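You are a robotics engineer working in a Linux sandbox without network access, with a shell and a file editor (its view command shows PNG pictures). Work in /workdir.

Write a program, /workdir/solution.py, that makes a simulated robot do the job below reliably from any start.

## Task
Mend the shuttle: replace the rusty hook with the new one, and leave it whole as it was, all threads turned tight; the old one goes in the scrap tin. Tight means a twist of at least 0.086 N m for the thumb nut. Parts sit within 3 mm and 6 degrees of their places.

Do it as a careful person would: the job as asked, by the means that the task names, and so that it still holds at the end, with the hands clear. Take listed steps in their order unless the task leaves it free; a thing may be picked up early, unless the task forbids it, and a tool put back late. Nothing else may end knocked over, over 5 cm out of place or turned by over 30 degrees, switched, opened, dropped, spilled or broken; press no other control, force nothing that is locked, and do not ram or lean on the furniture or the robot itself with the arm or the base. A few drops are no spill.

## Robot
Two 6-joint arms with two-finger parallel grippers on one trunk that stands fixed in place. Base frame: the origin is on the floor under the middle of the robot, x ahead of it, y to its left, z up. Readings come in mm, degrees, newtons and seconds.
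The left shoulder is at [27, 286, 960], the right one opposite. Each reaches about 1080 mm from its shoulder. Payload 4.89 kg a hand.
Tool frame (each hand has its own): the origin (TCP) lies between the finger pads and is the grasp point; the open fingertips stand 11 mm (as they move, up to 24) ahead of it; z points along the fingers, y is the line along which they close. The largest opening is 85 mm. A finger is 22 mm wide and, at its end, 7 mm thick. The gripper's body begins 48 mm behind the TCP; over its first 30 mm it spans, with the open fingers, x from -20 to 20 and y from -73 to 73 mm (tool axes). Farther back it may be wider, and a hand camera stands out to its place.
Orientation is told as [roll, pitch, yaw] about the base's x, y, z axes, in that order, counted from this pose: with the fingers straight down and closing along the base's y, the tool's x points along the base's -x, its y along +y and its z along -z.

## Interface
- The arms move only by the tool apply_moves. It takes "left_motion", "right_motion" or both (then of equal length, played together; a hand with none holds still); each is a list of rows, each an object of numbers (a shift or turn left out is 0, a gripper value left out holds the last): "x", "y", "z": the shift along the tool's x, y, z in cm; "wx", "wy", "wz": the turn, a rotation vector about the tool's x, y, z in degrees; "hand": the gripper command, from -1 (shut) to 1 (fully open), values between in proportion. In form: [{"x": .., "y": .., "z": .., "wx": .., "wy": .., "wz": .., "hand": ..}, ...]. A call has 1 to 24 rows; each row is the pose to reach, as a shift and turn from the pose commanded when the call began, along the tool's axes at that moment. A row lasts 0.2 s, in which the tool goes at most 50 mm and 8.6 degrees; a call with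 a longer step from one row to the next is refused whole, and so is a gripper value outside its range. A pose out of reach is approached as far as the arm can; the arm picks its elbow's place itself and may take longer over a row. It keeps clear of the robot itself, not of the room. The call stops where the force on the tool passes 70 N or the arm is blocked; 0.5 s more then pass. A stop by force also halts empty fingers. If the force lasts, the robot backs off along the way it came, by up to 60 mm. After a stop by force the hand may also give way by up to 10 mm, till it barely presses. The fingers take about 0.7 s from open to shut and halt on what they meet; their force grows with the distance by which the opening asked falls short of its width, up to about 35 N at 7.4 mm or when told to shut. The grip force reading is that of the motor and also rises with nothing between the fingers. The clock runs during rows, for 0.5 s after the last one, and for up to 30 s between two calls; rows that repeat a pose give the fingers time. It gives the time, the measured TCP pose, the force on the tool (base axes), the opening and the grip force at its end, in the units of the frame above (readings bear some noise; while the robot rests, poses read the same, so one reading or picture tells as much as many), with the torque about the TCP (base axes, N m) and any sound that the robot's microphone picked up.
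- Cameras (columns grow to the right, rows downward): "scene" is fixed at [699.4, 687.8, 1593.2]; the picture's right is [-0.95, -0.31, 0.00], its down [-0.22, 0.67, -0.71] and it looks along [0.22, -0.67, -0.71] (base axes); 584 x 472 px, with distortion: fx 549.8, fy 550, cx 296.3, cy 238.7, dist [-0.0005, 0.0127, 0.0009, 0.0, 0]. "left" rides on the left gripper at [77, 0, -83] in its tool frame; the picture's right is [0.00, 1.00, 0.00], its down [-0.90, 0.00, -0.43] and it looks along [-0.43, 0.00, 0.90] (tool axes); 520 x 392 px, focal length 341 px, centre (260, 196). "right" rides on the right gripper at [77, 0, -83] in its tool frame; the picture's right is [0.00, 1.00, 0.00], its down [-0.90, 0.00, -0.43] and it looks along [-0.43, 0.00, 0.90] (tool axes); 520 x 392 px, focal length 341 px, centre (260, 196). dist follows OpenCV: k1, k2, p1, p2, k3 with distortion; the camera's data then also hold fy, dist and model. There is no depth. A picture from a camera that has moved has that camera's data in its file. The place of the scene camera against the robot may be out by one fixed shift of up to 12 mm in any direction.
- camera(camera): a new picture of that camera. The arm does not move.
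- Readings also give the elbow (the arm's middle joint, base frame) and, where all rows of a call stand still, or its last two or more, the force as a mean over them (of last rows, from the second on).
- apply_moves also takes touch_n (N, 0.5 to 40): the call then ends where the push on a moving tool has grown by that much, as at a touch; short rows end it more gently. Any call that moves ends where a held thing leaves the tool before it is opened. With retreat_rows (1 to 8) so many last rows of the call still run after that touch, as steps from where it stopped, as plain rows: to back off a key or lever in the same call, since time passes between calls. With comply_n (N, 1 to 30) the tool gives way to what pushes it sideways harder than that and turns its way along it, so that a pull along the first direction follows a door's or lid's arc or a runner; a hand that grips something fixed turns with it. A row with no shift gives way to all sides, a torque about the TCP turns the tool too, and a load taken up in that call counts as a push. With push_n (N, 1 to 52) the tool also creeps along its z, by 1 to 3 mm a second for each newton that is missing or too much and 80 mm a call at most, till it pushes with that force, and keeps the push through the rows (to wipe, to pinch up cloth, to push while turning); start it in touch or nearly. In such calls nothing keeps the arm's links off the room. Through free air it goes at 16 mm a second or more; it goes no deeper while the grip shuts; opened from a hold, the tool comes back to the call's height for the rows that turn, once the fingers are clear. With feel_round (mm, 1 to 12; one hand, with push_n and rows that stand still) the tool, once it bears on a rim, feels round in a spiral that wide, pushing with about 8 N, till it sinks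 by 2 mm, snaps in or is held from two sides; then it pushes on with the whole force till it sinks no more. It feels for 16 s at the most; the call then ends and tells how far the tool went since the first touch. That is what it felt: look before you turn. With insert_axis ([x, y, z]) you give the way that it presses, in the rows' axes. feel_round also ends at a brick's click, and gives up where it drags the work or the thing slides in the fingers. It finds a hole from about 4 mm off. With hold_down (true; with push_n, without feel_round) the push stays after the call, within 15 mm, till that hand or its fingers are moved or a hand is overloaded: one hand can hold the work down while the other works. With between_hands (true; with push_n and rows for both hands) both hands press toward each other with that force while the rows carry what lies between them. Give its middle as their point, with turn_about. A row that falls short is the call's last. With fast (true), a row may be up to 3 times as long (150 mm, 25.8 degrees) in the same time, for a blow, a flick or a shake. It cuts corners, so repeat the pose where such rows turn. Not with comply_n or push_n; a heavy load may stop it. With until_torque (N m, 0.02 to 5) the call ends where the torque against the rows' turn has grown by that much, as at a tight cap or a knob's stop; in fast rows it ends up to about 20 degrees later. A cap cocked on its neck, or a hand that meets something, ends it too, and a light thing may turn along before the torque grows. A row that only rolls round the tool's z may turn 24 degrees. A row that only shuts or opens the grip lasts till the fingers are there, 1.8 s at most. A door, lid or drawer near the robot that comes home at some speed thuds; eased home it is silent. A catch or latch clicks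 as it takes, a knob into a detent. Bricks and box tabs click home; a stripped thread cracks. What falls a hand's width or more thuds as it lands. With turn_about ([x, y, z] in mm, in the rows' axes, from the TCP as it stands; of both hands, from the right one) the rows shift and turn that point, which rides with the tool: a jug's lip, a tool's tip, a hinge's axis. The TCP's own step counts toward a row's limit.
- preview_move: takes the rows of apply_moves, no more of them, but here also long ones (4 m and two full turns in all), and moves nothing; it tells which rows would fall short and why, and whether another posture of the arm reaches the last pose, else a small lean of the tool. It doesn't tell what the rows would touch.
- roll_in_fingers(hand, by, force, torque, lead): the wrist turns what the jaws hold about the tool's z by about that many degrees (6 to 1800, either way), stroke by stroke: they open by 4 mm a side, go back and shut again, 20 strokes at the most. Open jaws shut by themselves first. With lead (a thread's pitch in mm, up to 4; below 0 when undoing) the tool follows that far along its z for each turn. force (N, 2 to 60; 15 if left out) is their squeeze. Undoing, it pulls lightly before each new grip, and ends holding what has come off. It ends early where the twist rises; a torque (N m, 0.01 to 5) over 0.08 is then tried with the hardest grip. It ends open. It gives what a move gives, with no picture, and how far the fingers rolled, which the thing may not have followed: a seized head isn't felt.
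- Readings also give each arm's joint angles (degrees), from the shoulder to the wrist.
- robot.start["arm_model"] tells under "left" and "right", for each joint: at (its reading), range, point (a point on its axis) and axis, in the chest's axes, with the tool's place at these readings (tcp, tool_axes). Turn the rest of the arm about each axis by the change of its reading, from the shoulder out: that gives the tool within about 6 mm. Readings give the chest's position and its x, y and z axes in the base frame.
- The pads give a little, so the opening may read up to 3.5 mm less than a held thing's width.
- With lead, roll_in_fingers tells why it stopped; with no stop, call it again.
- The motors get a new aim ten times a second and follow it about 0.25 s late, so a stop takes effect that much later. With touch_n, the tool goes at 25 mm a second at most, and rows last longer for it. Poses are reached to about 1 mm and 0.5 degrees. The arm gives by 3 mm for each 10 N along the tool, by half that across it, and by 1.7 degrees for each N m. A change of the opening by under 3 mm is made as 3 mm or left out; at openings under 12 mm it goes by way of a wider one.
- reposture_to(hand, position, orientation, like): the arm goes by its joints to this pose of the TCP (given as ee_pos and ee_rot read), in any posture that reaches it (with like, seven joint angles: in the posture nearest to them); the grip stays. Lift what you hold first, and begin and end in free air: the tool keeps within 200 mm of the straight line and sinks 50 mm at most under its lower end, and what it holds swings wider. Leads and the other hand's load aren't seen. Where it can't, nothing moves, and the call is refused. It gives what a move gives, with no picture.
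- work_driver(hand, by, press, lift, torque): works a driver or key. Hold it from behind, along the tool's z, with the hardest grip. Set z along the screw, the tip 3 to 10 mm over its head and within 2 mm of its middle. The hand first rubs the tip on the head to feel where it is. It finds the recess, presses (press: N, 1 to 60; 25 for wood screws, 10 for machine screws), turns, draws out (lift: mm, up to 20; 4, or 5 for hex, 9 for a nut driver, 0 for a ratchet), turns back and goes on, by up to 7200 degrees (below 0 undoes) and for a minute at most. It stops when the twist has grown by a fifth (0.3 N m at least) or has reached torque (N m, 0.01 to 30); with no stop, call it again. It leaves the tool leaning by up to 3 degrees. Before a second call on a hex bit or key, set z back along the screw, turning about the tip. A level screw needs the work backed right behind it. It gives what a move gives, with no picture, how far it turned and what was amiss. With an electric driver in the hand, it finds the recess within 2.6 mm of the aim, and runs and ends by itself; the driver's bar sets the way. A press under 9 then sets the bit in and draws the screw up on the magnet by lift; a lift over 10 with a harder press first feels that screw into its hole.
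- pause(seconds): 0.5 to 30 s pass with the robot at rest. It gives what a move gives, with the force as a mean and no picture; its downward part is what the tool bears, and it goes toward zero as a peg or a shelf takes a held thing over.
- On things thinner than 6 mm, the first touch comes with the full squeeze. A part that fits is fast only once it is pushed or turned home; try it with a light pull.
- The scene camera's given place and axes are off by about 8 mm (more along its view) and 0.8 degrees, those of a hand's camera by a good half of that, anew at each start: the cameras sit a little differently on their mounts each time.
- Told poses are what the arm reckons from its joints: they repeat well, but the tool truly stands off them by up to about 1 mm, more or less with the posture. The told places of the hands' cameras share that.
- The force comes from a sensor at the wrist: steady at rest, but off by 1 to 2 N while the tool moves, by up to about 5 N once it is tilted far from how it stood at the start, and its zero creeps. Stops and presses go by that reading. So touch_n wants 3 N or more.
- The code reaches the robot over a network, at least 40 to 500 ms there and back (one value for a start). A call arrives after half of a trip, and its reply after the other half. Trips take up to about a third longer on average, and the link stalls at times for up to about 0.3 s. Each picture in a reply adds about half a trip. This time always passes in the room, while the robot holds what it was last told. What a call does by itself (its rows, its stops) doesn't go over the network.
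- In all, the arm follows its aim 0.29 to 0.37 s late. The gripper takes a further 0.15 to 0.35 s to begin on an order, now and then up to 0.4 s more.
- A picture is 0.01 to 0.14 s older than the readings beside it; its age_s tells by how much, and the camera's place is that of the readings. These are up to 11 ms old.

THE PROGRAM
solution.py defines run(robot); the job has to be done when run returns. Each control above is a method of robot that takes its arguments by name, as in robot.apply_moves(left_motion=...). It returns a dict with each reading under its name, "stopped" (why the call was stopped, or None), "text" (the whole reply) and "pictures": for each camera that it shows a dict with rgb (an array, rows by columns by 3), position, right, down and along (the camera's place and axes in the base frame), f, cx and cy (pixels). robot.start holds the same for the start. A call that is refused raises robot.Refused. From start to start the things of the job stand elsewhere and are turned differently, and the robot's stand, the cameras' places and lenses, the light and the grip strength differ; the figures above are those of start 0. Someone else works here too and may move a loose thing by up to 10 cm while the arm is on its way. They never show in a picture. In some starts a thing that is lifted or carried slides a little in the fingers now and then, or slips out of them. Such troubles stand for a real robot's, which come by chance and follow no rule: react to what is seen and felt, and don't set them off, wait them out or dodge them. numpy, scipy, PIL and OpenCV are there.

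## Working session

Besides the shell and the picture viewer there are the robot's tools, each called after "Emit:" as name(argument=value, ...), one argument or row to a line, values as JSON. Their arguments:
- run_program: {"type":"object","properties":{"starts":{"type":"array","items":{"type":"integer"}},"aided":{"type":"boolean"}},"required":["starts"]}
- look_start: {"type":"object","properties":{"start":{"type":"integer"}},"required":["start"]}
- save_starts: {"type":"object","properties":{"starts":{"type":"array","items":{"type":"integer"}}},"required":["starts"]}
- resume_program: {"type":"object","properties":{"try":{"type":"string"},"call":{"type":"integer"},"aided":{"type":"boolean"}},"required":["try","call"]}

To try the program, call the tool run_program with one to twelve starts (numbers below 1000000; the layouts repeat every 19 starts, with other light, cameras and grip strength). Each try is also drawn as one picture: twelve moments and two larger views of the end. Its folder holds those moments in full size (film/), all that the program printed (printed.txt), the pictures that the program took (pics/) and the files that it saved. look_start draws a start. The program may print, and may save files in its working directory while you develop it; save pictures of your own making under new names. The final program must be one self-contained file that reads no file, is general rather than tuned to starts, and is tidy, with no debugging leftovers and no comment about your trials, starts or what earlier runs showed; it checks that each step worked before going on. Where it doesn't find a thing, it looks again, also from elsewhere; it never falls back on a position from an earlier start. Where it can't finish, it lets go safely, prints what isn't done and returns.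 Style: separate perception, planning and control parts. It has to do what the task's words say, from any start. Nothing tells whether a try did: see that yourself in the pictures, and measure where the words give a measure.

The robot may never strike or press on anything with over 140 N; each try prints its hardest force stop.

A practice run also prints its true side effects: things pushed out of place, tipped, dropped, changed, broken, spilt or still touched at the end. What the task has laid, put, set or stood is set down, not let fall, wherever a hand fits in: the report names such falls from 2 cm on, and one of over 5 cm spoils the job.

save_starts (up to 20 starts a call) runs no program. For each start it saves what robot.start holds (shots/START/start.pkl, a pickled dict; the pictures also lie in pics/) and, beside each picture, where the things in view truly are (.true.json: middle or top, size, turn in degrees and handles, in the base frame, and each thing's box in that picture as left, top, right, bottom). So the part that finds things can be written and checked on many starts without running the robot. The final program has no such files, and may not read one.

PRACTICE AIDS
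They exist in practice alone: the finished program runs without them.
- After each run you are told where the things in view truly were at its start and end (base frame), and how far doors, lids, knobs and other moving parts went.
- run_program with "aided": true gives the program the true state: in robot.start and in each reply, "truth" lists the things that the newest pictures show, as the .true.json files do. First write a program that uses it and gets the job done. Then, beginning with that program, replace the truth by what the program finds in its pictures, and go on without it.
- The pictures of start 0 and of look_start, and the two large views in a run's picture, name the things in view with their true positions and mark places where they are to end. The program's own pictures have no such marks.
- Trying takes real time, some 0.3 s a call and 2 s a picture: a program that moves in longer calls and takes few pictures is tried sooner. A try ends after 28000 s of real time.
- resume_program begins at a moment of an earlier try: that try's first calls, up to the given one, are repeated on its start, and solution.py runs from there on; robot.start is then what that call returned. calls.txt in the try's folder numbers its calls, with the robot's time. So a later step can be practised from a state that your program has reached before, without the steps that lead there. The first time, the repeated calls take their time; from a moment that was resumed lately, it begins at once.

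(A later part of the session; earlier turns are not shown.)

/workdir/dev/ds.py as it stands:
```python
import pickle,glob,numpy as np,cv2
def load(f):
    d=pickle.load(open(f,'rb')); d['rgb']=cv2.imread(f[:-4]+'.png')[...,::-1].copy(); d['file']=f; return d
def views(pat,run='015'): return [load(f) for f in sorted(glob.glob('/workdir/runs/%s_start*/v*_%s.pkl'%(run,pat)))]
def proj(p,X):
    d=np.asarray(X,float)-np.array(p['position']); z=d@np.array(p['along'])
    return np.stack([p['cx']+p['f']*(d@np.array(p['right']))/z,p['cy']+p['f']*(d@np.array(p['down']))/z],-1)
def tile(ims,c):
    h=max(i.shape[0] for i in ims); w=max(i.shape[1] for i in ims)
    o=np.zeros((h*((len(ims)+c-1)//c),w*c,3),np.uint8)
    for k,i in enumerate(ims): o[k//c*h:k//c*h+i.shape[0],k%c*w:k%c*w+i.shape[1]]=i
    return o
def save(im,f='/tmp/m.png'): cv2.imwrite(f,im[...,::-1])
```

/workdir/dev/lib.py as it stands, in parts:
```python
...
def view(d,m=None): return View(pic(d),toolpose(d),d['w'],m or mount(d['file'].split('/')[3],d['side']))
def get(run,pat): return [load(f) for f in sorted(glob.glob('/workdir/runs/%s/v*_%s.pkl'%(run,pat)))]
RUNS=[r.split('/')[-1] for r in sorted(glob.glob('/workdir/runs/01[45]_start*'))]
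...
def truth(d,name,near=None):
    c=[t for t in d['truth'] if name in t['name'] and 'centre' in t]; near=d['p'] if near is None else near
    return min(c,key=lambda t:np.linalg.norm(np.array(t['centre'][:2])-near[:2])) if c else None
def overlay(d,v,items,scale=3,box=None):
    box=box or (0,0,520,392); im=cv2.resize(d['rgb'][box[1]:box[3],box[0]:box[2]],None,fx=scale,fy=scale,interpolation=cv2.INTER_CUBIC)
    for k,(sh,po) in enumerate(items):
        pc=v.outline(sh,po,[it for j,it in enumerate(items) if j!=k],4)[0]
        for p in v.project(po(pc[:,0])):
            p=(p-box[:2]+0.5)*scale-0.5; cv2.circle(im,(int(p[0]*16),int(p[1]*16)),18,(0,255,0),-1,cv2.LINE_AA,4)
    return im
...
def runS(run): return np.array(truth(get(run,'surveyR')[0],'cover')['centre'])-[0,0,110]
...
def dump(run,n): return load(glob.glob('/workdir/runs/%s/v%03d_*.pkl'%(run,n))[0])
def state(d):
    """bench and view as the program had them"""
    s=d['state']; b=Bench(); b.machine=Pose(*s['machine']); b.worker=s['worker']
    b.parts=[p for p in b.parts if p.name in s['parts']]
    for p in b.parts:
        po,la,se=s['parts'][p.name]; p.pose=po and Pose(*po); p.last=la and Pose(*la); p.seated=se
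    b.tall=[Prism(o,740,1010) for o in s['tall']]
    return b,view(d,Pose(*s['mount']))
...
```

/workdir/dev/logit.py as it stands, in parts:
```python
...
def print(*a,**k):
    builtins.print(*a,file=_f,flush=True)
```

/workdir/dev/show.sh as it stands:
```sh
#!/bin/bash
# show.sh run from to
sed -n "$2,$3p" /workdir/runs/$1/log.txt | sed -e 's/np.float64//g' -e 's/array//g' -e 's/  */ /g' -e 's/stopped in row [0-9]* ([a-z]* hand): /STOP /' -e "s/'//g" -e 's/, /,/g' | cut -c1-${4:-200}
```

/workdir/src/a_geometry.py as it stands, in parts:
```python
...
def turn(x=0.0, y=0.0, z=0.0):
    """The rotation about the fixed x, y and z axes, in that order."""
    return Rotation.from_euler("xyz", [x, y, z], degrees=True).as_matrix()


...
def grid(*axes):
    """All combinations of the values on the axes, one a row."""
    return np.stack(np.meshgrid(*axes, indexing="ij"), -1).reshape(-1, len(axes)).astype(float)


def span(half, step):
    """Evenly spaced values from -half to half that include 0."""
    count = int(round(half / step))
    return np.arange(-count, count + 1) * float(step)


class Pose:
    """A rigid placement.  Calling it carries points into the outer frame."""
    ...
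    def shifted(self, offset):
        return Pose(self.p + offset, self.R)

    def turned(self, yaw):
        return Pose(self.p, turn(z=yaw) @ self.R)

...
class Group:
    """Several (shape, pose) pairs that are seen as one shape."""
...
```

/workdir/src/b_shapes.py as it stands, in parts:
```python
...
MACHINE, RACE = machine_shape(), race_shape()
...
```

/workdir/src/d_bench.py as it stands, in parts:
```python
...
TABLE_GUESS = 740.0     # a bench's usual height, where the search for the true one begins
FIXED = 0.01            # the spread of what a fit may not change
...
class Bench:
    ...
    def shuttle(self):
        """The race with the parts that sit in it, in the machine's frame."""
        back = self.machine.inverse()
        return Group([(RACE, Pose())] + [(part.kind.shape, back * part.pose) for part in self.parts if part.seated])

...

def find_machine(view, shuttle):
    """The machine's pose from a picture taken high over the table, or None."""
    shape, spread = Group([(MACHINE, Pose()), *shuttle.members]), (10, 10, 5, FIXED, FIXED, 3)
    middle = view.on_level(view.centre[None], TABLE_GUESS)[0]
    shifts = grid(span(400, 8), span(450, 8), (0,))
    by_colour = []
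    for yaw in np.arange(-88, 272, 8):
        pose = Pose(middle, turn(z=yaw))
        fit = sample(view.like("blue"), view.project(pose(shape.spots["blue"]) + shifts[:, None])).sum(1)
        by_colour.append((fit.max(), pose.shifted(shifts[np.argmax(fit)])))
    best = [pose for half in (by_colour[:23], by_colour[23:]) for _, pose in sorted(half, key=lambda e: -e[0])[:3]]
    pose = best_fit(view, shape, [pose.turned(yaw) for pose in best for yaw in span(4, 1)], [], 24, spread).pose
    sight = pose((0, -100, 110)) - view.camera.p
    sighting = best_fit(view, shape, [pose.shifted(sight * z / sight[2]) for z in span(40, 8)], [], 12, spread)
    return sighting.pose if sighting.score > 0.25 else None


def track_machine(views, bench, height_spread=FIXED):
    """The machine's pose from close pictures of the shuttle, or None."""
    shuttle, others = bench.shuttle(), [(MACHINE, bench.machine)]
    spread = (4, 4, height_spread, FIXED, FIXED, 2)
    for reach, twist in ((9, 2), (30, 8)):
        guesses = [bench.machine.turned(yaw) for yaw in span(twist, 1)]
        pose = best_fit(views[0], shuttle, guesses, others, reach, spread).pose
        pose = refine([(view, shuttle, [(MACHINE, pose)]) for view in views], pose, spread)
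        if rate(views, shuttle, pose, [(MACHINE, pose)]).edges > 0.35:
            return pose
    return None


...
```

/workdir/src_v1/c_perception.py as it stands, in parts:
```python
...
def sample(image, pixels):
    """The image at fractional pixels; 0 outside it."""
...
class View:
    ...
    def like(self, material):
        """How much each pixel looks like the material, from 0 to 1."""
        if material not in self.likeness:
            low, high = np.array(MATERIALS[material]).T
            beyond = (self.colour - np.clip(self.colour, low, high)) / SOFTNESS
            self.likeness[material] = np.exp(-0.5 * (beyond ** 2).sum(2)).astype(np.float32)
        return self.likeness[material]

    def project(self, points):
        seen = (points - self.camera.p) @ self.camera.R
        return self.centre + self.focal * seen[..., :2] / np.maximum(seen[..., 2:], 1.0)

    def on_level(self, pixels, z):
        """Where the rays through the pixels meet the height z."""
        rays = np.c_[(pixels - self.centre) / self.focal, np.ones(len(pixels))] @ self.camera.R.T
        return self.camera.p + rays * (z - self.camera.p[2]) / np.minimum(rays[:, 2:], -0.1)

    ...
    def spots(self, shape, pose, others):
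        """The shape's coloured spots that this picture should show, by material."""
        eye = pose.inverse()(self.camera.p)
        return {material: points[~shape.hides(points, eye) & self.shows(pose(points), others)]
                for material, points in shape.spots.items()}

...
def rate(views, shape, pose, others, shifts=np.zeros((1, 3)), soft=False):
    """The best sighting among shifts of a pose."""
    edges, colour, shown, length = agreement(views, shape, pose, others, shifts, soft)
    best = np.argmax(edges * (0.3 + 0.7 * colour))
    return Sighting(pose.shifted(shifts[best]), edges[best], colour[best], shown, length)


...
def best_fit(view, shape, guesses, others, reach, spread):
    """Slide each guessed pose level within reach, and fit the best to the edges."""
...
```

```bash
cd /workdir; grep -h -n '^>>\|^!!' runs/020_start2/log.txt runs/020_start6/log.txt | sed 's/array//g' | cut -c1-200; dev/show.sh 020_start6 40 110 170
```

```text
53:>> DONE cover
72:>> DROP bobbin case at [  0.  -0. 138.]
76:!! Mishap ("it isn't between the fingers",)
86:>> LANDED bobbin case (([  0.,  -0., 118.]), 0) found False [ 690.4 -150.1  868.8] y1.5 t0 views 18 18
94:>> EXTRA bobbin case [695.0, -150.0, 858.0] 0 views 19 21
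107:!! Mishap ("it isn't between the fingers",)
119:!! Failure ('no hand can get at the bobbin case',)
120:>> LOST bobbin case no hand can get at the bobbin case
145:>> DONE bobbin
160:>> DROP inner thumb nut at [  0. -39. 136.]
164:!! Mishap ("it isn't between the fingers",)
175:>> LANDED inner thumb nut (([ -0., -38., 118.]), 0) found True [ 695.6 -187.9  858.3] y89.6 t0 views 31 31
199:>> DONE inner thumb nut
214:>> DROP outer thumb nut at [ -0.  96. 132.]
218:!! Mishap ("it isn't between the fingers",)
233:>> LANDED outer thumb nut (([-44., 198.,   8.]), 90) found True [649.5  48.2 749.3] y144.0 t90 views 37 38
245:>> EXTRA outer thumb nut [650.0, 48.0, 748.0] 90 views 39 41
268:>> DONE outer thumb nut
292:>> DONE race ring
306:>> DROP rusty hook at [  1.  -1. 137.]
310:!! Mishap ("it isn't between the fingers",)
319:>> LANDED rusty hook (([ -0.,  -0., 101.]), 0) found True [ 694.7 -150.4  841.8] y-0.2 t0 views 50 50
342:>> DONE rusty hook
368:>> DROP new hook at [  0. 115.  62.]
372:!! Mishap ("it isn't between the fingers",)
384:>> LANDED new hook (([ -0., 114.,   7.]), 0) found True [695.2 -36.3 747.8] y18.1 t0 views 58 58
413:>> DONE new hook
428:>> DROP race ring at [-153.    0.  134.]
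432:!! Mishap ("it isn't between the fingers",)
447:>> LANDED race ring (([-152.,   -2.,   11.]), 9) found False [ 546.7 -151.2  744.3] y5.1 t0 views 64 65
460:>> EXTRA race ring [543.0, -151.0, 751.0] 9 views 66 68
477:!! Mishap ('it sits askew in the fingers',)
513:>> DONE race ring
551:>> DONE outer thumb nut
571:>> DROP inner thumb nut at [  0. -39. 125.]
605:>> DONE inner thumb nut
635:>> DONE bobbin
648:>> DROP cover at [-153.   -1.  126.]
652:!! Mishap ("it isn't between the fingers",)
667:>> LANDED cover (([-156.,  -16.,   20.]), 0) found True [ 539.5 -164.9  760.3] y-1.3 t0 views 88 89
706:!! Mishap ("it doesn't go into its seat",)
758:!! Mishap ("it doesn't go into its seat",)
810:!! Mishap ("it doesn't go into its seat",)
864:>> DONE cover
43:>> DROP cover at [  0.  -0. 149.]
47:!! Mishap ("it isn't between the fingers",)
78:!! Failure ("the shuttle isn't to be seen",)
79:>> LOST cover the shuttle isn't to be seen
81:!! Mishap ('the hand has no way to go',)
 c27 44 r [644.7,-100.3,858.2] [0.2,0.4,90.1] w70.4 F[0.0,0.5,0.1] T0.00 {touch_n: 5} 
 c28 46 r [645.0,-100.3,858.5] [0.1,0.4,90.1] w58.0 F[-0.1,0.6,0.0] T0.00 
 c29 50 r [644.9,-100.3,896.9] [0.0,0.4,90.1] w64.8 F[-0.3,0.1,-0.3] T-0.01 {touch_n: 40} [heard: pop]
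>> DROP cover at [ 0. -0. 149.]
 c30 51 r [644.9,-100.3,896.9] [0.0,0.4,90.1] w71.6 F[-0.4,-0.2,-0.4] T-0.01 
 c31 52 r [644.9,-100.3,896.9] [0.0,0.4,90.1] w0.0 F[-0.4,-0.1,-0.1] T-0.01 
 c32 54 r [644.9,-100.3,896.9] [0.0,0.4,90.1] w0.0 F[-0.5,0.1,-0.3] T-0.01 {seconds: 1.5} 
!! Mishap ("it isnt between the fingers",)
 c33 56 r [645.1,-100.3,901.3] [0.0,0.4,90.1] w0.0 F[-0.6,-0.1,-0.3] T-0.01 
 c34 57 r [645.0,-100.3,901.3] [0.0,0.4,90.1] w70.1 F[-0.3,0.1,-0.6] T0.00 
 v012 look_at_shuttle c35
 track_machine None[([714.0,-240.0,807.0],-90.0)] (1.5s)
 c36 62 r [600.2,-121.5,1080.2] [0.2,-0.1,0.2] w70.1 F[-0.8,0.1,0.1] T0.00 
 c37 64 r [600.3,-121.4,1080.0] [0.2,-0.1,0.2] w85.2 F[-0.8,0.2,0.0] T0.00 
 v013 look_at_shuttle c38
 find_machine [ 517. -357.6 734. ] y179.9 t0 (4.8s)
 c39 72 r [515.5,-356.8,901.5] [0.0,-0.1,-90.1] w84.9 F[-0.7,0.6,0.1] T0.00 
 c40 73 r [515.5,-356.7,901.4] [0.0,-0.1,-90.1] w70.1 F[-0.9,0.5,-0.2] T0.00 
 c41 74 r [517.7,-357.7,901.5] [-0.3,0.3,-90.1] w70.1 F[-0.6,0.3,-0.2] T0.00 {touch_n: 6} 
 v014 look_at_shuttle c42
 track_machine None[([714.0,-240.0,807.0],-90.0)] (1.6s)
 c43 79 r [639.8,-299.8,1080.3] [-0.4,-0.1,-0.1] w70.1 F[-1.0,0.1,-0.7] T-0.01 
 c44 81 r [639.8,-299.9,1080.3] [-0.4,-0.1,-0.1] w85.2 F[-1.2,0.1,-0.6] T0.00 
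 v015 look_at_shuttle c45
 find_machine [ 515.2 -363.5 732.8] y-179.8 t0 (4.9s)
 c46 89 r [515.1,-363.1,901.0] [-0.1,0.3,-89.7] w85.2 F[-0.5,0.1,0.0] T0.00 
 c47 90 r [515.1,-363.1,901.0] [-0.1,0.3,-89.7] w70.1 F[-0.6,0.1,0.0] T0.01 
 v016 look_at_shuttle c48
 track_machine None[([714.0,-240.0,807.0],-90.0)] (1.6s)
 c49 93 r [515.3,-362.9,902.6] [-0.1,0.3,-89.7] w70.1 F[-0.1,0.0,-0.1] T-0.01 
 c50 97 r [699.5,-0.1,1079.7] [-0.1,-14.8,0.0] w70.1 F[-0.9,0.4,-0.8] T0.00 
 c51 98 r [699.5,0.1,1079.9] [-0.1,-14.8,0.0] w85.2 F[-1.4,0.6,-0.8] T-0.02 
 v017 look_at_shuttle c52
 find_machine None (5.7s)
 c53 108 r [516.5,-363.0,901.4] [0.3,0.1,-89.8] w85.2 F[-0.8,0.4,0.0] T0.01 
 c54 109 r [516.5,-363.0,901.4] [0.3,0.1,-89.8] w70.1 F[-0.6,0.4,0.0] T0.02 
 v018 look_at_shuttle c55
 track_machine None[([714.0,-240.0,807.0],-90.0)] (1.5s)
!! Failure ("the shuttle isnt to be seen",)
>> LOST cover the shuttle isnt to be seen
 c56 115 r [500.0,-379.4,1090.3] [0.0,-0.2,-0.2] w70.1 F[-0.7,0.4,-0.2] T0.00 
!! Mishap (the hand has no way to go,)
 c57 118 r [500.0,-379.4,1090.2] [0.0,-0.2,-0.2] w85.2 F[-0.7,0.4,-0.3] T-0.01 
END
```

```bash
cd /workdir; dev/show.sh 020_start2 72 145 200; echo ....; dev/show.sh 020_start2 668 712 220; echo ...; dev/show.sh 020_start2 828 866 220
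```

```text
>> DROP bobbin case at [ 0. -0. 138.]
 c50 93 r [695.4,-150.0,897.3] [0.0,0.3,75.6] w38.1 F[0.3,-0.5,0.3] T-0.02 
 c51 95 r [695.4,-150.0,897.3] [0.0,0.3,75.6] w0.0 F[0.3,-0.5,0.2] T-0.03 
 c52 97 r [695.4,-150.0,897.3] [0.0,0.3,75.6] w0.0 F[0.4,-0.5,0.3] T-0.03 {seconds: 1.5} 
!! Mishap ("it isnt between the fingers",)
 c53 98 r [695.1,-150.2,902.4] [0.0,0.3,75.6] w0.0 F[-0.8,-0.3,0.2] T0.01 
 c54 100 r [695.1,-150.2,902.4] [0.0,0.3,75.6] w70.7 F[-0.6,-0.4,0.4] T-0.01 
 c55 102 r [695.1,-150.1,902.3] [0.2,0.1,89.7] w70.7 F[0.1,0.2,1.2] T-0.01 {touch_n: 6} 
 v017 look_at_shuttle c56
 track_machine [ 694.9 -149.7 740.3] y-0.0 t0[([764.0,-290.0,807.0],-90.0)] (0.2s)
 c57 106 r [695.5,-149.9,968.9] [0.0,-0.2,-0.1] w70.7 F[-0.5,-0.7,0.7] T-0.02 
 c58 108 r [695.5,-149.9,968.9] [0.0,-0.2,-0.1] w85.1 F[-0.5,-0.9,0.7] T-0.03 
 v018 search c59
 discover bobbin case [ 690.4 -150.1 868.8] y1.5 t0 0.81 | true [695.0,-150.0,858.0] y3 t0 (4.6s)
>> LANDED bobbin case (([ 0.,-0.,118.]),0) found False [ 690.4 -150.1 868.8] y1.5 t0 views 18 18
 c60 114 r [695.3,-149.8,947.8] [0.0,-0.2,-0.1] w85.1 F[0.4,-0.3,1.0] T0.01 {touch_n: 6} 
 v019 approach c61
 c62 118 r [695.0,-150.3,948.0] [0.3,-0.3,90.2] w85.1 F[0.2,0.0,0.2] T-0.01 
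 v020 approach c63
 c64 124 r [694.9,-150.2,948.0] [0.0,-0.2,-82.1] w85.1 F[0.4,-0.8,0.0] T0.01 
 c65 125 r [694.3,-149.6,948.1] [0.0,-0.2,-89.8] w85.1 F[-0.1,-0.2,-0.3] T-0.01 
 v021 approach c66
>> EXTRA bobbin case [695.0,-150.0,858.0] 0 views 19 21
 plan_grasp bobbin case (right,([ 690.4,-150.1,887.9]),([-0.,-0.,77.]),37.0) (0.2s)
 c67 131 r [691.0,-150.3,922.5] [0.3,-0.3,76.1] w85.1 F[0.4,-0.6,1.0] T-0.01 
 c68 133 r [691.0,-150.3,922.5] [0.3,-0.3,76.0] w36.6 F[0.2,-0.5,0.7] T0.00 
 v022 approach c69
 confirm bobbin case [ 693.4 -156.6 868.8] y3.2 t0 sc 0.60 | true [695.0,-150.0,858.0] y3 t0 (0.1s)
 plan_grasp bobbin case (right,([ 693.4,-156.6,887.9]),([-0.,0.,78.]),37.0) (0.2s)
 c70 135 r [693.5,-156.4,923.5] [0.0,0.0,78.5] w36.6 F[-0.2,-0.2,0.4] T-0.01 {touch_n: 6} 
 c71 137 r [693.1,-156.4,887.0] [0.1,0.1,78.0] w36.6 F[-0.3,0.1,0.3] T0.00 {touch_n: 5} 
 c72 139 r [693.2,-156.4,887.2] [0.1,0.1,78.0] w24.1 F[-0.2,0.1,0.9] T-0.01 
 c73 141 r [693.2,-156.5,897.2] [0.1,0.1,78.0] w24.1 F[0.6,-0.1,-0.6] T-0.02 {touch_n: 40} 
 c74 142 r [694.6,-99.7,896.6] [-0.2,0.1,78.0] w0.0 F[0.9,-1.4,0.6] T-0.01 [STOP the held thing left the tool; the commanded pose is now the measured ]
 c75 144 r [694.4,-99.2,896.8] [-0.2,0.0,78.0] w0.0 F[0.0,-1.3,0.9] T0.00 {seconds: 1.5} 
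!! Mishap ("it isnt between the fingers",)
 c76 145 r [694.5,-98.9,908.6] [-0.2,0.0,78.0] w0.0 F[-0.2,0.3,-0.3] T0.00 
 c77 147 r [694.4,-149.9,909.7] [0.0,0.1,90.1] w0.0 F[-0.3,0.2,-0.1] T-0.01 
 c78 148 r [694.3,-150.0,909.7] [0.0,0.1,90.1] w69.9 F[-0.4,0.2,-0.1] T-0.01 
 c79 150 r [695.2,-149.8,901.5] [0.0,0.1,90.1] w69.9 F[0.0,-0.4,0.6] T-0.01 {touch_n: 6} 
 v023 look_at_shuttle c80
 track_machine [ 695.1 -149.8 740.3] y-0.0 t0[([764.0,-290.0,807.0],-90.0)] (0.2s)
 c81 154 r [695.1,-100.1,969.4] [0.0,0.0,-0.4] w69.9 F[-0.9,-0.6,0.4] T0.00 
 c82 155 r [695.2,-100.1,969.3] [0.0,0.0,-0.3] w85.1 F[-0.9,-0.7,0.3] T-0.01 
 v024 search c83
 discover bobbin case [ 649.7 -108.3 842.8] y90.5 t90 0.49 | true [693.0,-130.0,860.0] y-107 t98 (4.5s)
 plan_grasp bobbin case None (0.6s)
!! Failure (no hand can get at the bobbin case,)
>> LOST bobbin case no hand can get at the bobbin case
== bobbin in_row
 plan_grasp bobbin (right,([ 695.1,-149.8,874.5]),([-0.,-0.,67.]),31.6) (0.3s)
 c84 163 r [694.4,-149.8,909.3] [0.3,0.0,67.3] w85.1 F[-0.5,0.3,0.6] T-0.01 
 c85 165 r [694.4,-149.7,909.5] [0.3,0.0,67.3] w31.4 F[-0.5,0.0,0.5] T-0.01 
 v025 approach c86
 track_machine [ 694.8 -149.6 740.3] y0.0 t0[([764.0,-290.0,807.0],-90.0)] (0.3s)
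 confirm bobbin [ 694.8 -149.8 855.3] y0.0 t0 sc 0.70 | true [695.0,-150.0,855.0] y5 t0 (0.0s)
 plan_grasp bobbin (right,([ 694.8,-149.8,874.5]),([-0.,0.,68.]),31.6) (0.3s)
 c87 169 r [695.1,-150.2,873.8] [-0.3,0.0,67.8] w31.4 F[-0.8,-0.2,1.2] T0.02 {touch_n: 5} 
 c88 170 r [695.1,-150.1,873.9] [-0.3,0.0,67.8] w18.9 F[-1.1,0.0,1.6] T0.02 
 c89 173 r [695.3,-150.1,895.3] [-0.3,0.0,67.8] w18.9 F[0.7,0.1,0.1] T-0.01 {touch_n: 15} 
 c90 175 r [694.9,-34.2,894.1] [0.2,-0.1,82.4] w18.9 F[0.7,-0.6,0.4] T-0.01 
 c91 177 r [695.2,-35.1,793.2] [-0.4,0.0,82.4] w18.9 F[-0.2,-0.1,0.5] T0.01 
 c92 180 r [541.7,-30.0,793.8] [0.4,0.1,82.4] w18.9 F[0.2,-0.5,-0.2] T-0.02 
 v026 carry c93
 measure_hold bobbin [-0.2 0. 18.5] -> [ 0.1 -0. 18.7] world [541.6 -30.1 775.1] y14.9 t0 | true [542.0,-30.0,775.0] y15 t2 (0.0s)
 c94 182 r [541.8,-29.0,793.0] [0.0,-0.2,97.5] w18.9 F[-0.4,-1.0,0.5] T-0.01 
 v027 carry c95
 measure_hold bobbin [ 0.1 -0. 18.7] -> [ 0. 0. 18.7] world [541.8 -29. 774.3] y30.0 t0 | true [542.0,-30.0,774.0] y30 t3 (0.0s)
 c96 186 r [541.8,-29.4,765.0] [-0.1,0.1,97.8] w18.9 F[-0.5,0.2,1.0] T-0.02 {touch_n: 4} 
 c97 187 r [541.8,-29.4,764.9] [-0.1,0.1,97.8] w30.7 F[-0.7,-0.1,0.8] T-0.01 
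 c98 189 r [541.1,-30.0,799.8] [-0.1,0.1,97.8] w30.7 F[-0.1,-0.2,-0.4] T-0.02 
 v028 set_down c99
 confirm bobbin [541.9 -29.7 746.3] y30.0 t0 sc 0.76 | true [542.0,-30.0,746.0] y31 t0 (0.1s)
>> DONE bobbin
....
 plan_grasp cover (right,([ 539.5,-164.9,769.5]),([ 0.,0.,89.]),71.0) (0.7s)
 c470 1670 r [539.5,-164.3,901.3] [-0.2,-0.4,-0.4] w85.1 F[-0.8,-0.2,0.7] T-0.01 
 c471 1673 r [540.0,-164.7,901.2] [0.0,-0.1,88.7] w85.1 F[-0.5,0.0,1.2] T-0.02 
 c472 1674 r [540.0,-164.7,901.2] [0.0,-0.1,88.6] w71.0 F[-0.5,0.2,1.4] T-0.01 
 c473 1679 r [539.6,-165.3,804.7] [0.0,-0.1,88.6] w71.0 F[-1.1,-0.1,2.2] T0.00 {touch_n: 6} 
 v090 approach c474
 confirm cover [ 538.7 -165. 760.3] y-1.1 t0 sc 0.84 | true [539.0,-165.0,760.0] y-1 t0 (0.2s)
 plan_grasp cover (right,([ 538.7,-165. ,769.5]),([ 0.,-0.,89.]),71.0) (0.7s)
 c475 1683 r [537.8,-165.4,769.3] [0.1,-0.1,89.1] w71.0 F[-1.3,0.1,1.9] T0.01 {touch_n: 5} 
 c476 1686 r [537.7,-165.5,769.5] [0.1,-0.1,89.1] w58.1 F[-0.6,0.1,2.1] T0.01 
 c477 1688 r [538.1,-164.8,797.4] [0.1,-0.1,89.1] w58.1 F[-1.0,0.9,0.3] T0.00 {touch_n: 40} 
 c478 1690 r [541.8,-149.1,797.2] [0.1,-0.1,89.1] w58.1 F[-0.4,0.3,0.8] T-0.02 
 c479 1691 r [541.8,-165.6,798.1] [0.1,-0.1,89.6] w58.1 F[-0.3,0.2,0.9] T-0.02 
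 c480 1693 r [541.2,-164.6,913.7] [-0.1,0.3,90.0] w58.1 F[-0.8,0.1,1.3] T-0.01 
 c481 1696 r [695.0,-150.5,913.9] [-0.1,-0.3,89.5] w58.1 F[-1.4,0.8,1.1] T-0.01 
 v091 carry c482
 measure_hold cover [-0.4 -0. 9. ] -> [-0.1 0. 9.6] world [ 695. -150.3 904.3] y-0.6 t0 | true [695.0,-151.0,904.0] y-1 t0 (0.2s)
 c483 1698 r [694.8,-149.6,893.5] [0.1,0.2,89.9] w58.1 F[-0.7,0.5,1.2] T0.00 {touch_n: 5} 
 sink to [ 694.7 -149.6 860.9] y89.8 t180
 c484 1702 r [694.6,-149.8,885.3] [0.1,0.2,89.9] w58.1 F[-0.1,0.4,1.3] T0.01 {push_n: 5,comply_n: 2} 
 c485 1705 r [694.8,-149.9,877.2] [0.1,0.2,89.9] w58.1 F[-0.6,0.7,1.3] T0.02 {push_n: 5,comply_n: 2} 
 c486 1709 r [694.9,-149.7,874.7] [-0.1,0.0,89.9] w58.1 F[-0.8,0.4,4.8] T0.00 {push_n: 5,comply_n: 2} 
 c487 1712 r [694.9,-149.6,874.7] [-0.1,0.0,89.9] w58.1 F[-0.8,0.5,4.7] T0.01 {push_n: 5,comply_n: 2} 
 c488 1730 r [694.3,-150.7,873.1] [-2.1,-1.0,89.6] w58.1 F[-3.3,0.9,8.6] T-0.09 {push_n: 8,feel_round: 3} [the right tool went since the first touch: [-0.5,-1.0,-1.4]]
 sunk False [-0.4 -1.1 12.2]
 c489 1733 r [695.3,-151.4,912.6] [-1.7,-0.7,88.6] w58.1 F[-0.7,0.7,0.8] T-0.03 {touch_n: 40} 
 c490 1734 r [694.7,-150.6,915.5] [-2.1,-1.0,89.7] w58.1 F[-0.7,0.3,0.9] T-0.02 {touch_n: 40} 
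 c491 1735 r [693.6,-149.9,916.3] [-0.4,0.0,89.6] w58.1 F[-0.5,0.2,0.9] T-0.03 
 v092 carry c492
 measure_hold cover [-0.1 0. 9.6] -> [-0.2 0. 9.7] world [ 693.7 -149.7 906.6] y-0.5 t0 | true [694.0,-150.0,907.0] y0 t0 (0.2s)
 c493 1737 r [695.8,-148.8,893.0] [0.0,0.3,90.1] w58.1 F[-0.9,0.2,1.2] T-0.03 {touch_n: 5} 
 sink to [ 694.7 -149.6 861. ] y89.8 t180
 c494 1741 r [695.4,-149.4,883.6] [0.1,0.3,90.1] w58.1 F[-0.6,0.8,1.4] T-0.02 {push_n: 5,comply_n: 2} 
 c495 1744 r [695.4,-149.6,875.3] [0.1,0.3,90.1] w58.1 F[-0.7,0.9,1.3] T-0.01 {push_n: 5,comply_n: 2} 
 c496 1748 r [695.4,-149.5,874.3] [-0.2,0.0,90.1] w58.1 F[-0.9,0.8,4.4] T-0.01 {push_n: 5,comply_n: 2} 
 c497 1752 r [695.4,-149.4,874.3] [-0.2,0.0,90.1] w58.1 F[-0.9,0.8,4.5] T-0.01 {push_n: 5,comply_n: 2} 
 c498 1769 r [692.4,-152.1,873.6] [-1.6,-0.8,90.6] w58.1 F[1.0,2.5,1.9] T-0.09 {push_n: 8,feel_round: 3} [the right tool went since the first touch: [-3.0,-2.7,-0.8]]
 sunk False [-2.3 -2.5 12.6]
!! Mishap ("it doesnt go into its seat",)
 c499 1773 r [691.7,-153.7,915.4] [-1.5,-0.6,90.8] w58.1 F[-0.3,0.3,1.0] T-0.05 {touch_n: 40} 
 c500 1775 r [542.2,-151.1,915.7] [-1.5,-0.6,90.8] w58.1 F[-0.7,0.6,1.7] T0.00 
 c501 1777 r [541.2,-151.8,799.1] [-1.7,-0.8,90.3] w58.1 F[-0.5,0.5,1.4] T0.01 
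 c502 1780 r [541.1,-358.2,798.9] [0.0,-0.1,90.0] w58.1 F[-0.4,0.5,0.7] T0.01 
 v093 carry c503
 measure_hold cover [-0.2 0. 9.7] -> [-0.3 0.1 9.7] world [ 541. -357.9 789.2] y-0.1 t0 | true [541.0,-358.0,790.0] y0 t0 (0.2s)
...
 c590 2037 r [540.4,-359.8,901.2] [-0.1,-0.2,90.1] w69.9 F[-1.0,0.4,1.3] T-0.03 
 c591 2042 r [541.2,-360.5,805.1] [-0.2,0.3,90.1] w69.9 F[-0.5,-0.2,1.5] T0.01 {touch_n: 6} 
 v108 approach c592
 confirm cover [ 540.9 -359.8 760.2] y0.2 t0 sc 0.84 | true [541.0,-360.0,760.0] y0 t0 (0.2s)
 plan_grasp cover (right,([ 540.9,-359.8,769.4]),([-0.,-0.,90.]),71.0) (0.7s)
 c593 2046 r [541.1,-359.9,768.8] [0.0,-0.1,90.1] w69.9 F[0.1,0.8,1.2] T-0.01 {touch_n: 5} 
 c594 2048 r [541.1,-359.9,769.1] [0.0,-0.1,90.1] w58.1 F[-0.1,0.6,1.5] T-0.01 
 c595 2051 r [540.7,-359.9,796.8] [0.0,-0.1,90.1] w58.1 F[0.0,1.0,0.2] T-0.02 {touch_n: 40} 
 c596 2054 r [539.4,-149.5,796.5] [0.0,-0.2,90.1] w58.1 F[-0.6,0.7,0.8] T-0.03 
 c597 2056 r [540.0,-149.9,914.0] [0.3,0.1,90.1] w58.1 F[-0.4,-0.2,0.5] T-0.02 
 c598 2059 r [693.5,-150.3,914.3] [-0.2,0.3,89.6] w58.1 F[-0.4,0.6,1.4] T-0.01 
 v109 carry c599
 measure_hold cover [-0. 0. 8.6] -> [-0. -0. 9.3] world [ 693.6 -150.3 905. ] y-0.4 t0 | true [694.0,-150.0,905.0] y0 t0 (0.2s)
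 c600 2061 r [693.5,-149.7,892.7] [0.1,-0.1,90.1] w58.1 F[0.1,0.0,1.7] T0.01 {touch_n: 5} 
 sink to [ 693.1 -149.9 860.5] y89.9 t180
 c601 2065 r [693.5,-149.8,883.7] [0.1,-0.1,90.1] w58.1 F[-0.2,0.4,1.5] T-0.01 {push_n: 5,comply_n: 2} 
 c602 2068 r [693.7,-149.6,875.0] [0.1,-0.1,90.1] w58.1 F[0.1,-0.1,1.0] T-0.03 {push_n: 5,comply_n: 2} 
 c603 2072 r [693.3,-149.3,865.9] [0.1,-0.1,90.1] w58.1 F[-0.2,0.6,0.9] T-0.01 {push_n: 5,comply_n: 2} 
 c604 2076 r [693.1,-149.9,860.7] [0.0,-0.1,90.1] w58.1 F[-1.1,0.2,4.9] T0.00 {push_n: 5,comply_n: 2} 
 sunk True [-0. -0. 0.2]
 c605 2077 r [693.1,-149.7,859.6] [0.0,-0.1,90.1] w69.9 F[-0.1,0.6,1.5] T0.00 
 c606 2079 r [693.1,-150.0,906.6] [0.0,-0.1,90.1] w69.9 F[0.0,0.4,1.7] T-0.03 
 c607 2081 r [693.1,-150.0,906.6] [0.0,-0.1,90.1] w0.0 F[0.0,0.6,1.8] T-0.03 
 c608 2083 r [693.2,-150.1,895.1] [0.1,-0.1,89.6] w0.0 F[-0.4,0.6,1.9] T0.00 {touch_n: 4} 
 c609 2085 r [693.5,-150.1,894.7] [-0.1,-0.1,89.6] w0.0 F[-3.1,-0.2,13.7] T-0.01 {push_n: 14} 
 c610 2088 r [694.0,-149.9,894.0] [-0.2,-0.1,89.6] w0.0 F[-3.8,-0.5,20.5] T0.00 {push_n: 21} 
 c611 2090 r [693.0,-150.1,893.5] [-0.2,-0.1,89.6] w0.0 F[-6.9,-2.1,28.1] T-0.01 {push_n: 28} [heard: snap]
 c612 2092 r [693.5,-150.1,894.5] [-0.2,-0.1,89.6] w11.8 F[-0.1,0.1,2.0] T-0.02 
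 c613 2094 r [693.5,-150.2,894.5] [-0.2,-0.1,89.6] w11.8 F[-0.4,-0.1,3.8] T-0.04 
 c614 2095 r [693.2,-150.0,905.2] [-0.2,-0.1,89.6] w11.8 F[0.0,-0.7,0.9] T-0.02 
 c615 2096 r [693.3,-150.0,906.3] [-0.2,-0.1,89.6] w11.8 F[-0.3,-0.3,1.2] T0.00 
 c616 2098 r [693.3,-150.0,906.3] [-0.2,-0.1,89.6] w69.9 F[-0.3,-0.2,1.2] T0.00 
 c617 2099 r [693.3,-150.1,902.4] [0.2,0.2,89.6] w69.9 F[-0.3,0.0,1.0] T-0.01 {touch_n: 6} 
 v110 look_at_shuttle c618
 track_machine [ 692.7 -150.2 740.3] y0.2 t0[([763.0,-290.0,807.0],-90.0)] (0.2s)
 confirm cover [ 692.7 -150. 850.1] y0.2 t0 sc 0.79 | true [693.0,-150.0,850.0] y0 t0 (0.5s)
>> DONE cover
 c619 2101 r [693.2,-150.2,906.7] [0.2,0.1,89.6] w69.9 F[-0.5,-0.5,1.0] T-0.02 
 c620 2105 r [501.1,-381.1,1088.8] [0.1,0.0,0.5] w69.9 F[-1.1,0.8,0.4] T-0.02 
```

```bash
cd /workdir; export OMP_NUM_THREADS=1; cat > /tmp/t.py <<'E'
exec(open('/workdir/dev/lib.py').read())
ims=[]
for run,n in (('020_start6',13),('020_start6',17),('018_start15',70)):
    d=dump(run,n); b,v=state(d); b.machine=Pose(np.array(truth(d,'machine')['centre'])-[69,-140,67]); shape=Group([(MACHINE,Pose()),*b.shuttle().members[:1]])
    r=rate([v],shape,b.machine,[]); print('true',r.edges,r.colour,r.shown,r.length,r.score)
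    m=find_machine(v,Group(b.shuttle().members[:1]))
    if m: r=rate([v],shape,m,[]); print('found',m.p,m.yaw,r.edges,r.colour,r.shown,r.length,r.score)
    ims.append(overlay(d,v,[(shape,m or b.machine)],1)); ims.append(np.dstack([v.like('blue')*255]*3).astype(np.uint8))
save(tile(ims,2))
E
python /tmp/t.py
```

```text
true 0.5775426219395581 0.7099513071589172 0.8767234387672344 1081 0.46028178415205173
found [643.11 -99.48 738.88] -0.05543055316293063 0.6588016621821551 0.6737291347799879 0.878345498783455 1083 0.5083382103521673
true 0.6468610762923425 0.7 0.25594923320994184 484 0.2615904824232047Traceback (most recent call last):
  File "/tmp/t.py", line 4, in <module>
    d=dump(run,n); b,v=state(d); b.machine=Pose(np.array(truth(d,'machine')['centre'])-[69,-140,67]); shape=Group([(MACHINE,Pose()),*b.shuttle().members[:1]])
                                                         ~~~~~~~~~~~~~~~~~~^^^^^^^^^^
TypeError: 'NoneType' object is not subscriptable
```

View /tmp/m.png

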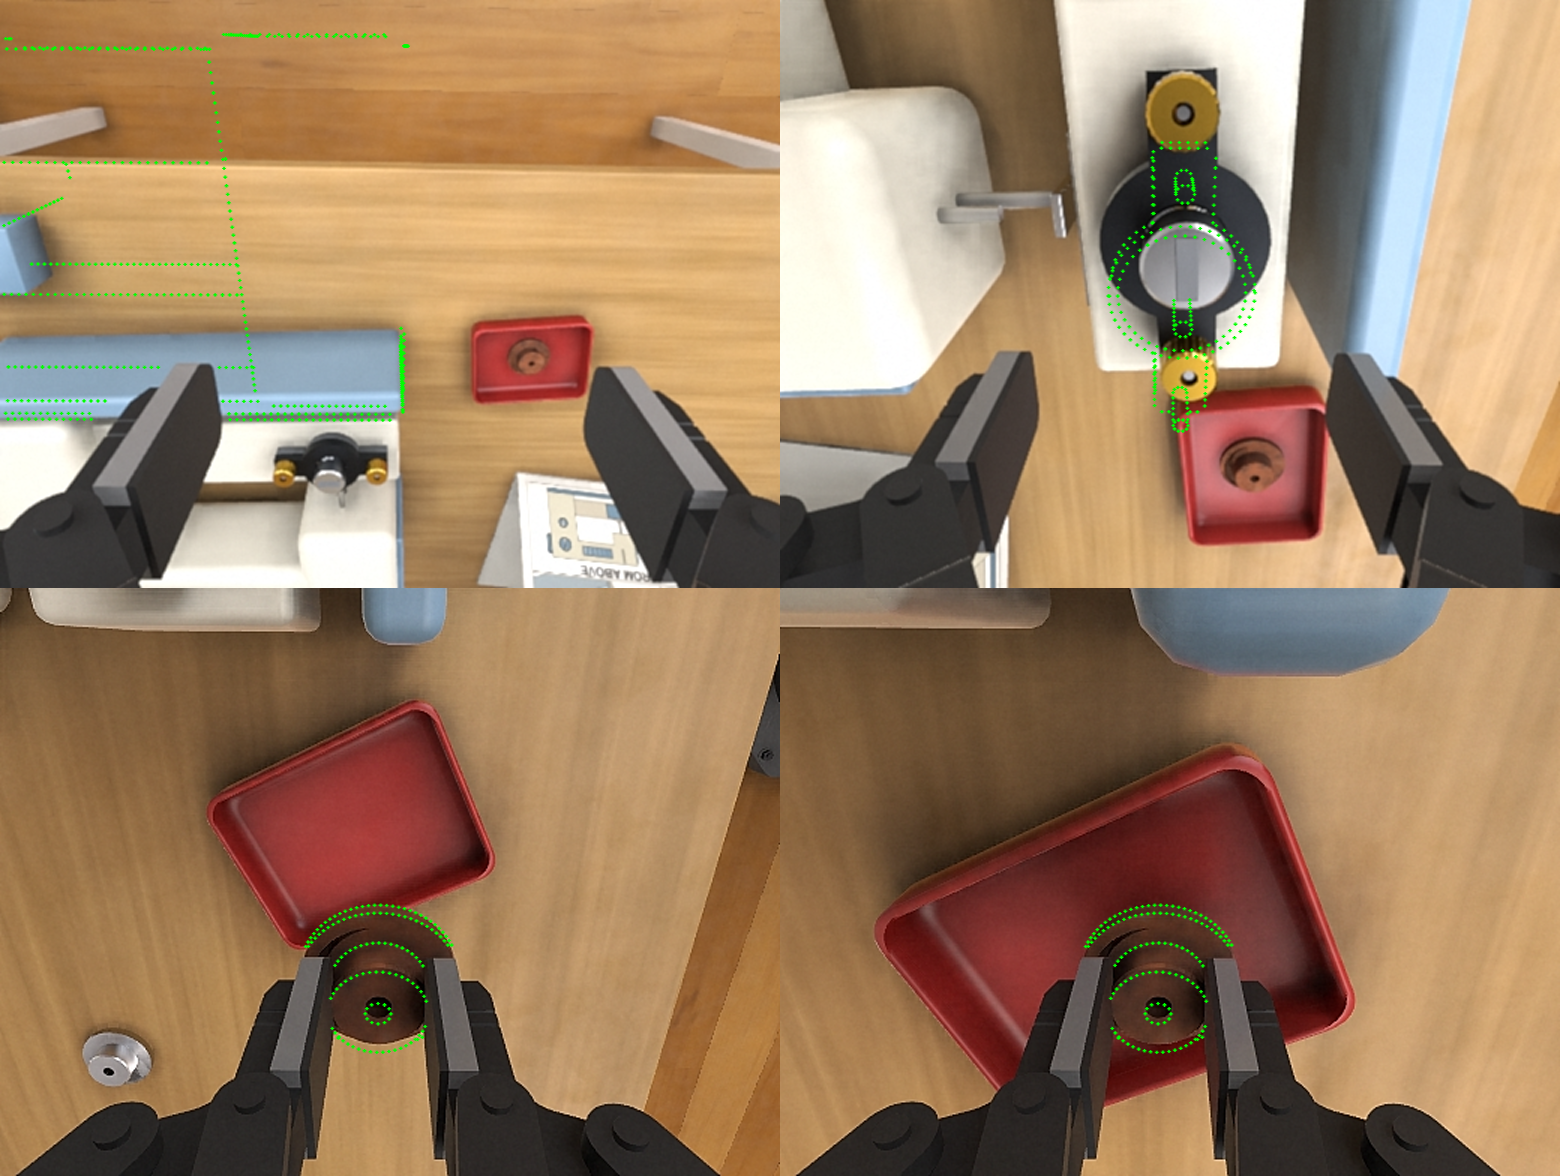

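```bash
cd /workdir; export OMP_NUM_THREADS=1; python - <<'E'
p='src/d_bench.py'; s=open(p).read()
def rep(a,b):
    global s
    assert s.count(a)==1,a
    s=s.replace(a,b)
rep(s[s.index('def find_machine'):s.index('def track_machine')],'''def find_machine(view):
    """The machine's rough pose from a picture taken high over the table, or None."""
    middle, spread = view.on_level(view.centre[None], TABLE_GUESS)[0], (10, 10, 5, FIXED, FIXED, 3)
    shifts, by_colour, sightings = grid(span(400, 8), span(450, 8), (0,)), [], []
    for yaw in np.arange(-88, 272, 8):
        pose = Pose(middle, turn(z=yaw))
        fit = sample(view.like("blue"), view.project(pose(MACHINE.spots["blue"]) + shifts[:, None])).sum(1)
        by_colour.append((fit.max(), pose.shifted(shifts[np.argmax(fit)])))
    for half in (by_colour[:23], by_colour[23:]):       # its blue plate looks the same either way round
        best = [pose for _, pose in sorted(half, key=lambda entry: -entry[0])[:3]]
        pose = best_fit(view, MACHINE, [pose.turned(yaw) for pose in best for yaw in span(4, 1)], [], 40, spread).pose
        sight = pose((0, -100, 110)) - view.camera.p
        heights = [pose.shifted(sight * z / sight[2]) for z in span(40, 8)]
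        sightings.append(best_fit(view, MACHINE, heights, [], 12, spread))
    sighting = max(sightings, key=lambda s: s.score)
    return sighting.pose if sighting.score > 0.3 else None


''')
open(p,'w').write(s)
E
cat > /tmp/t.py <<'E'
exec(open('/workdir/dev/lib.py').read())
import time
src=open('/workdir/src/d_bench.py').read(); exec(src[src.index('def find_machine'):src.index('def track_machine')].replace("return sighting.pose if sighting.score > 0.3 else None","return sightings"))
k=int(sys.argv[1])
jobs=[(r,'surveyR') for r in RUNS]+[(r.split('/')[-1],'survey') for r in sorted(glob.glob('runs/018_*')+glob.glob('runs/020_*'))]+[('020_start6',13),('020_start6',15),('020_start6',17),('018_start15',70)]
for run,n in jobs[k::2]:
    if n=='surveyR': d=get(run,n)[0]; v=view(d); S=runS(run)
    else:
        d=get(run,n)[2] if n=='survey' else dump(run,n); b,v=state(d); S=np.array(truth(get(run,'look_at_shuttle')[0],'cover')['centre'])-[0,0,110]
    t=time.process_time(); r=find_machine(v)
    print(run,n,S,' | '.join('%s y%.1f sc%.2f sh%.2f n%d'%((s.pose.p-S).round(1),s.pose.yaw,s.score,s.shown,s.length) for s in r),'%.1fs'%(time.process_time()-t))
E
python /tmp/t.py 0 > /tmp/o0 & python /tmp/t.py 1 > /tmp/o1; wait; cat /tmp/o0 /tmp/o1
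```

```text
014_start1 surveyR [695. -50. 740.] [-0.7  0.3 -0.2] y-0.1 sc0.78 sh1.00 n949 | [-129.2 -259.3    2.1] y-180.0 sc0.49 sh0.62 n701 5.8s
015_start13 surveyR [ 745. -150.  740.] [-0.7  1.7  1.8] y0.3 sc0.77 sh0.79 n780 | [-125.  -258.3   -4.7] y179.9 sc0.42 sh0.48 n408 4.5s
015_start16 surveyR [ 845. -100.  740.] [ 0.1 -0.6  0.2] y0.3 sc0.71 sh0.71 n633 | [-109.8 -267.9  -16.5] y179.6 sc0.27 sh0.88 n846 4.5s
015_start2 surveyR [ 695. -150.  740.] [-0.2  0.6  1.1] y0.2 sc0.80 sh0.77 n739 | [-123.3 -258.4  -13.1] y179.9 sc0.64 sh0.50 n470 4.6s
015_start4 surveyR [ 845. -150.  740.] [-1.7  0.1 -3.2] y-0.0 sc0.70 sh0.60 n557 | [-113.4 -259.6  -16.9] y179.8 sc0.32 sh0.71 n647 3.7s
015_start6 surveyR [ 645. -100.  740.] [-2.   0.9 -0.8] y0.0 sc0.62 sh0.85 n883 | [-133.  -264.7   26.5] y-180.0 sc0.52 sh0.38 n389 5.1s
015_start8 surveyR [795. -50. 740.] [ 0.8  0.6 -0.4] y0.5 sc0.72 sh0.93 n784 | [-124.5 -259.7   -4.5] y179.9 sc0.28 sh0.81 n726 4.5s
018_start1 survey [695. -50. 740.] [2.  0.9 0.7] y-0.2 sc0.77 sh1.00 n949 | [-127.2 -258.6    4.8] y-179.9 sc0.49 sh0.62 n698 5.7s
018_start4 survey [ 845. -150.  740.] [-1.9  0.  -4. ] y0.0 sc0.69 sh0.60 n555 | [-113.7 -259.6  -17.1] y179.9 sc0.32 sh0.70 n642 3.7s
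018_start7 survey [ 645. -100.  740.] [-0.2 -0.   0. ] y-0.0 sc0.65 sh0.85 n886 | [-130.1 -266.1   21.1] y-179.7 sc0.55 sh0.38 n387 5.4s
020_start6 survey [ 645. -100.  740.] [-2.1  0.6 -1.2] y-0.0 sc0.62 sh0.85 n878 | [-133.5 -266.6   29.6] y-179.9 sc0.52 sh0.38 n386 5.5s
020_start6 15 [ 645. -100.  740.] [-1.8  2.5 -2.8] y-0.1 sc0.63 sh0.94 n1181 | [-130.7 -252.9   12.5] y-180.0 sc0.68 sh0.50 n689 6.3s
018_start15 70 [ 845. -150.  740.] [ -0.4 -19.   -0.9] y2.5 sc0.77 sh0.56 n531 | [-103.3 -283.1  -13.9] y-178.0 sc0.34 sh0.66 n625 3.6s
015_start12 surveyR [745. -50. 740.] [-0.3  0.1 -0.4] y-0.0 sc0.75 sh1.00 n946 | [-136.5 -247.    17.1] y-179.8 sc0.42 sh0.68 n686 5.5s
015_start15 surveyR [ 845. -150.  740.] [-1.4  1.2 -1.7] y0.1 sc0.72 sh0.58 n531 | [-138.1 -260.8   16.8] y-180.0 sc0.25 sh0.52 n454 3.6s
015_start18 surveyR [795. -50. 740.] [ 0.1 -0.7 -0.4] y0.2 sc0.75 sh0.88 n739 | [-139.9 -245.1   18.8] y-179.8 sc0.30 sh0.82 n753 4.3s
015_start3 surveyR [ 745. -100.  740.] [-0.7 -0.   2.9] y0.1 sc0.75 sh0.86 n807 | [-136.9 -256.7   20.4] y-179.8 sc0.49 sh0.55 n491 4.4s
015_start5 surveyR [ 795. -150.  740.] [-1.8  0.3  2.7] y0.2 sc0.75 sh0.71 n650 | [-121.1 -258.7  -12.3] y179.6 sc0.35 sh0.64 n499 4.0s
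015_start7 surveyR [ 645. -100.  740.] [-1.4 -0.2 -0.7] y-0.1 sc0.65 sh0.85 n890 | [-133.1 -268.9   33.4] y-179.9 sc0.53 sh0.36 n383 5.0s
018_start0 survey [845. -50. 740.] [-0.3 -1.3 -1.4] y0.2 sc0.66 sh0.77 n692 | [-108.6 -267.4  -18.7] y179.9 sc0.21 sh0.94 n1052 4.2s
018_start15 survey [ 845. -150.  740.] [-0.2  0.9  0.2] y0.3 sc0.71 sh0.58 n543 | [-133.2 -261.2   11.6] y179.7 sc0.27 sh0.56 n483 3.6s
018_start5 survey [ 795. -150.  740.] [-2.   0.4  1.6] y0.2 sc0.75 sh0.71 n648 | [-122.1 -258.6  -11.6] y179.7 sc0.35 sh0.64 n501 4.1s
020_start2 survey [ 695. -150.  740.] [0.6 0.2 1.9] y0.3 sc0.79 sh0.78 n758 | [-121.7 -259.   -13.4] y-179.9 sc0.63 sh0.50 n470 4.9s
020_start6 13 [ 645. -100.  740.] [-1.9  0.6 -1.1] y-0.1 sc0.61 sh0.85 n883 | [-132.9 -267.4   25.5] y180.0 sc0.51 sh0.38 n386 5.5s
020_start6 17 [ 645. -100.  740.] [221.5  -1.  -29. ] y19.8 sc0.11 sh0.81 n846 | [ 117.2 -136.3   22.1] y-179.5 sc0.13 sh0.58 n561 6.4s
```

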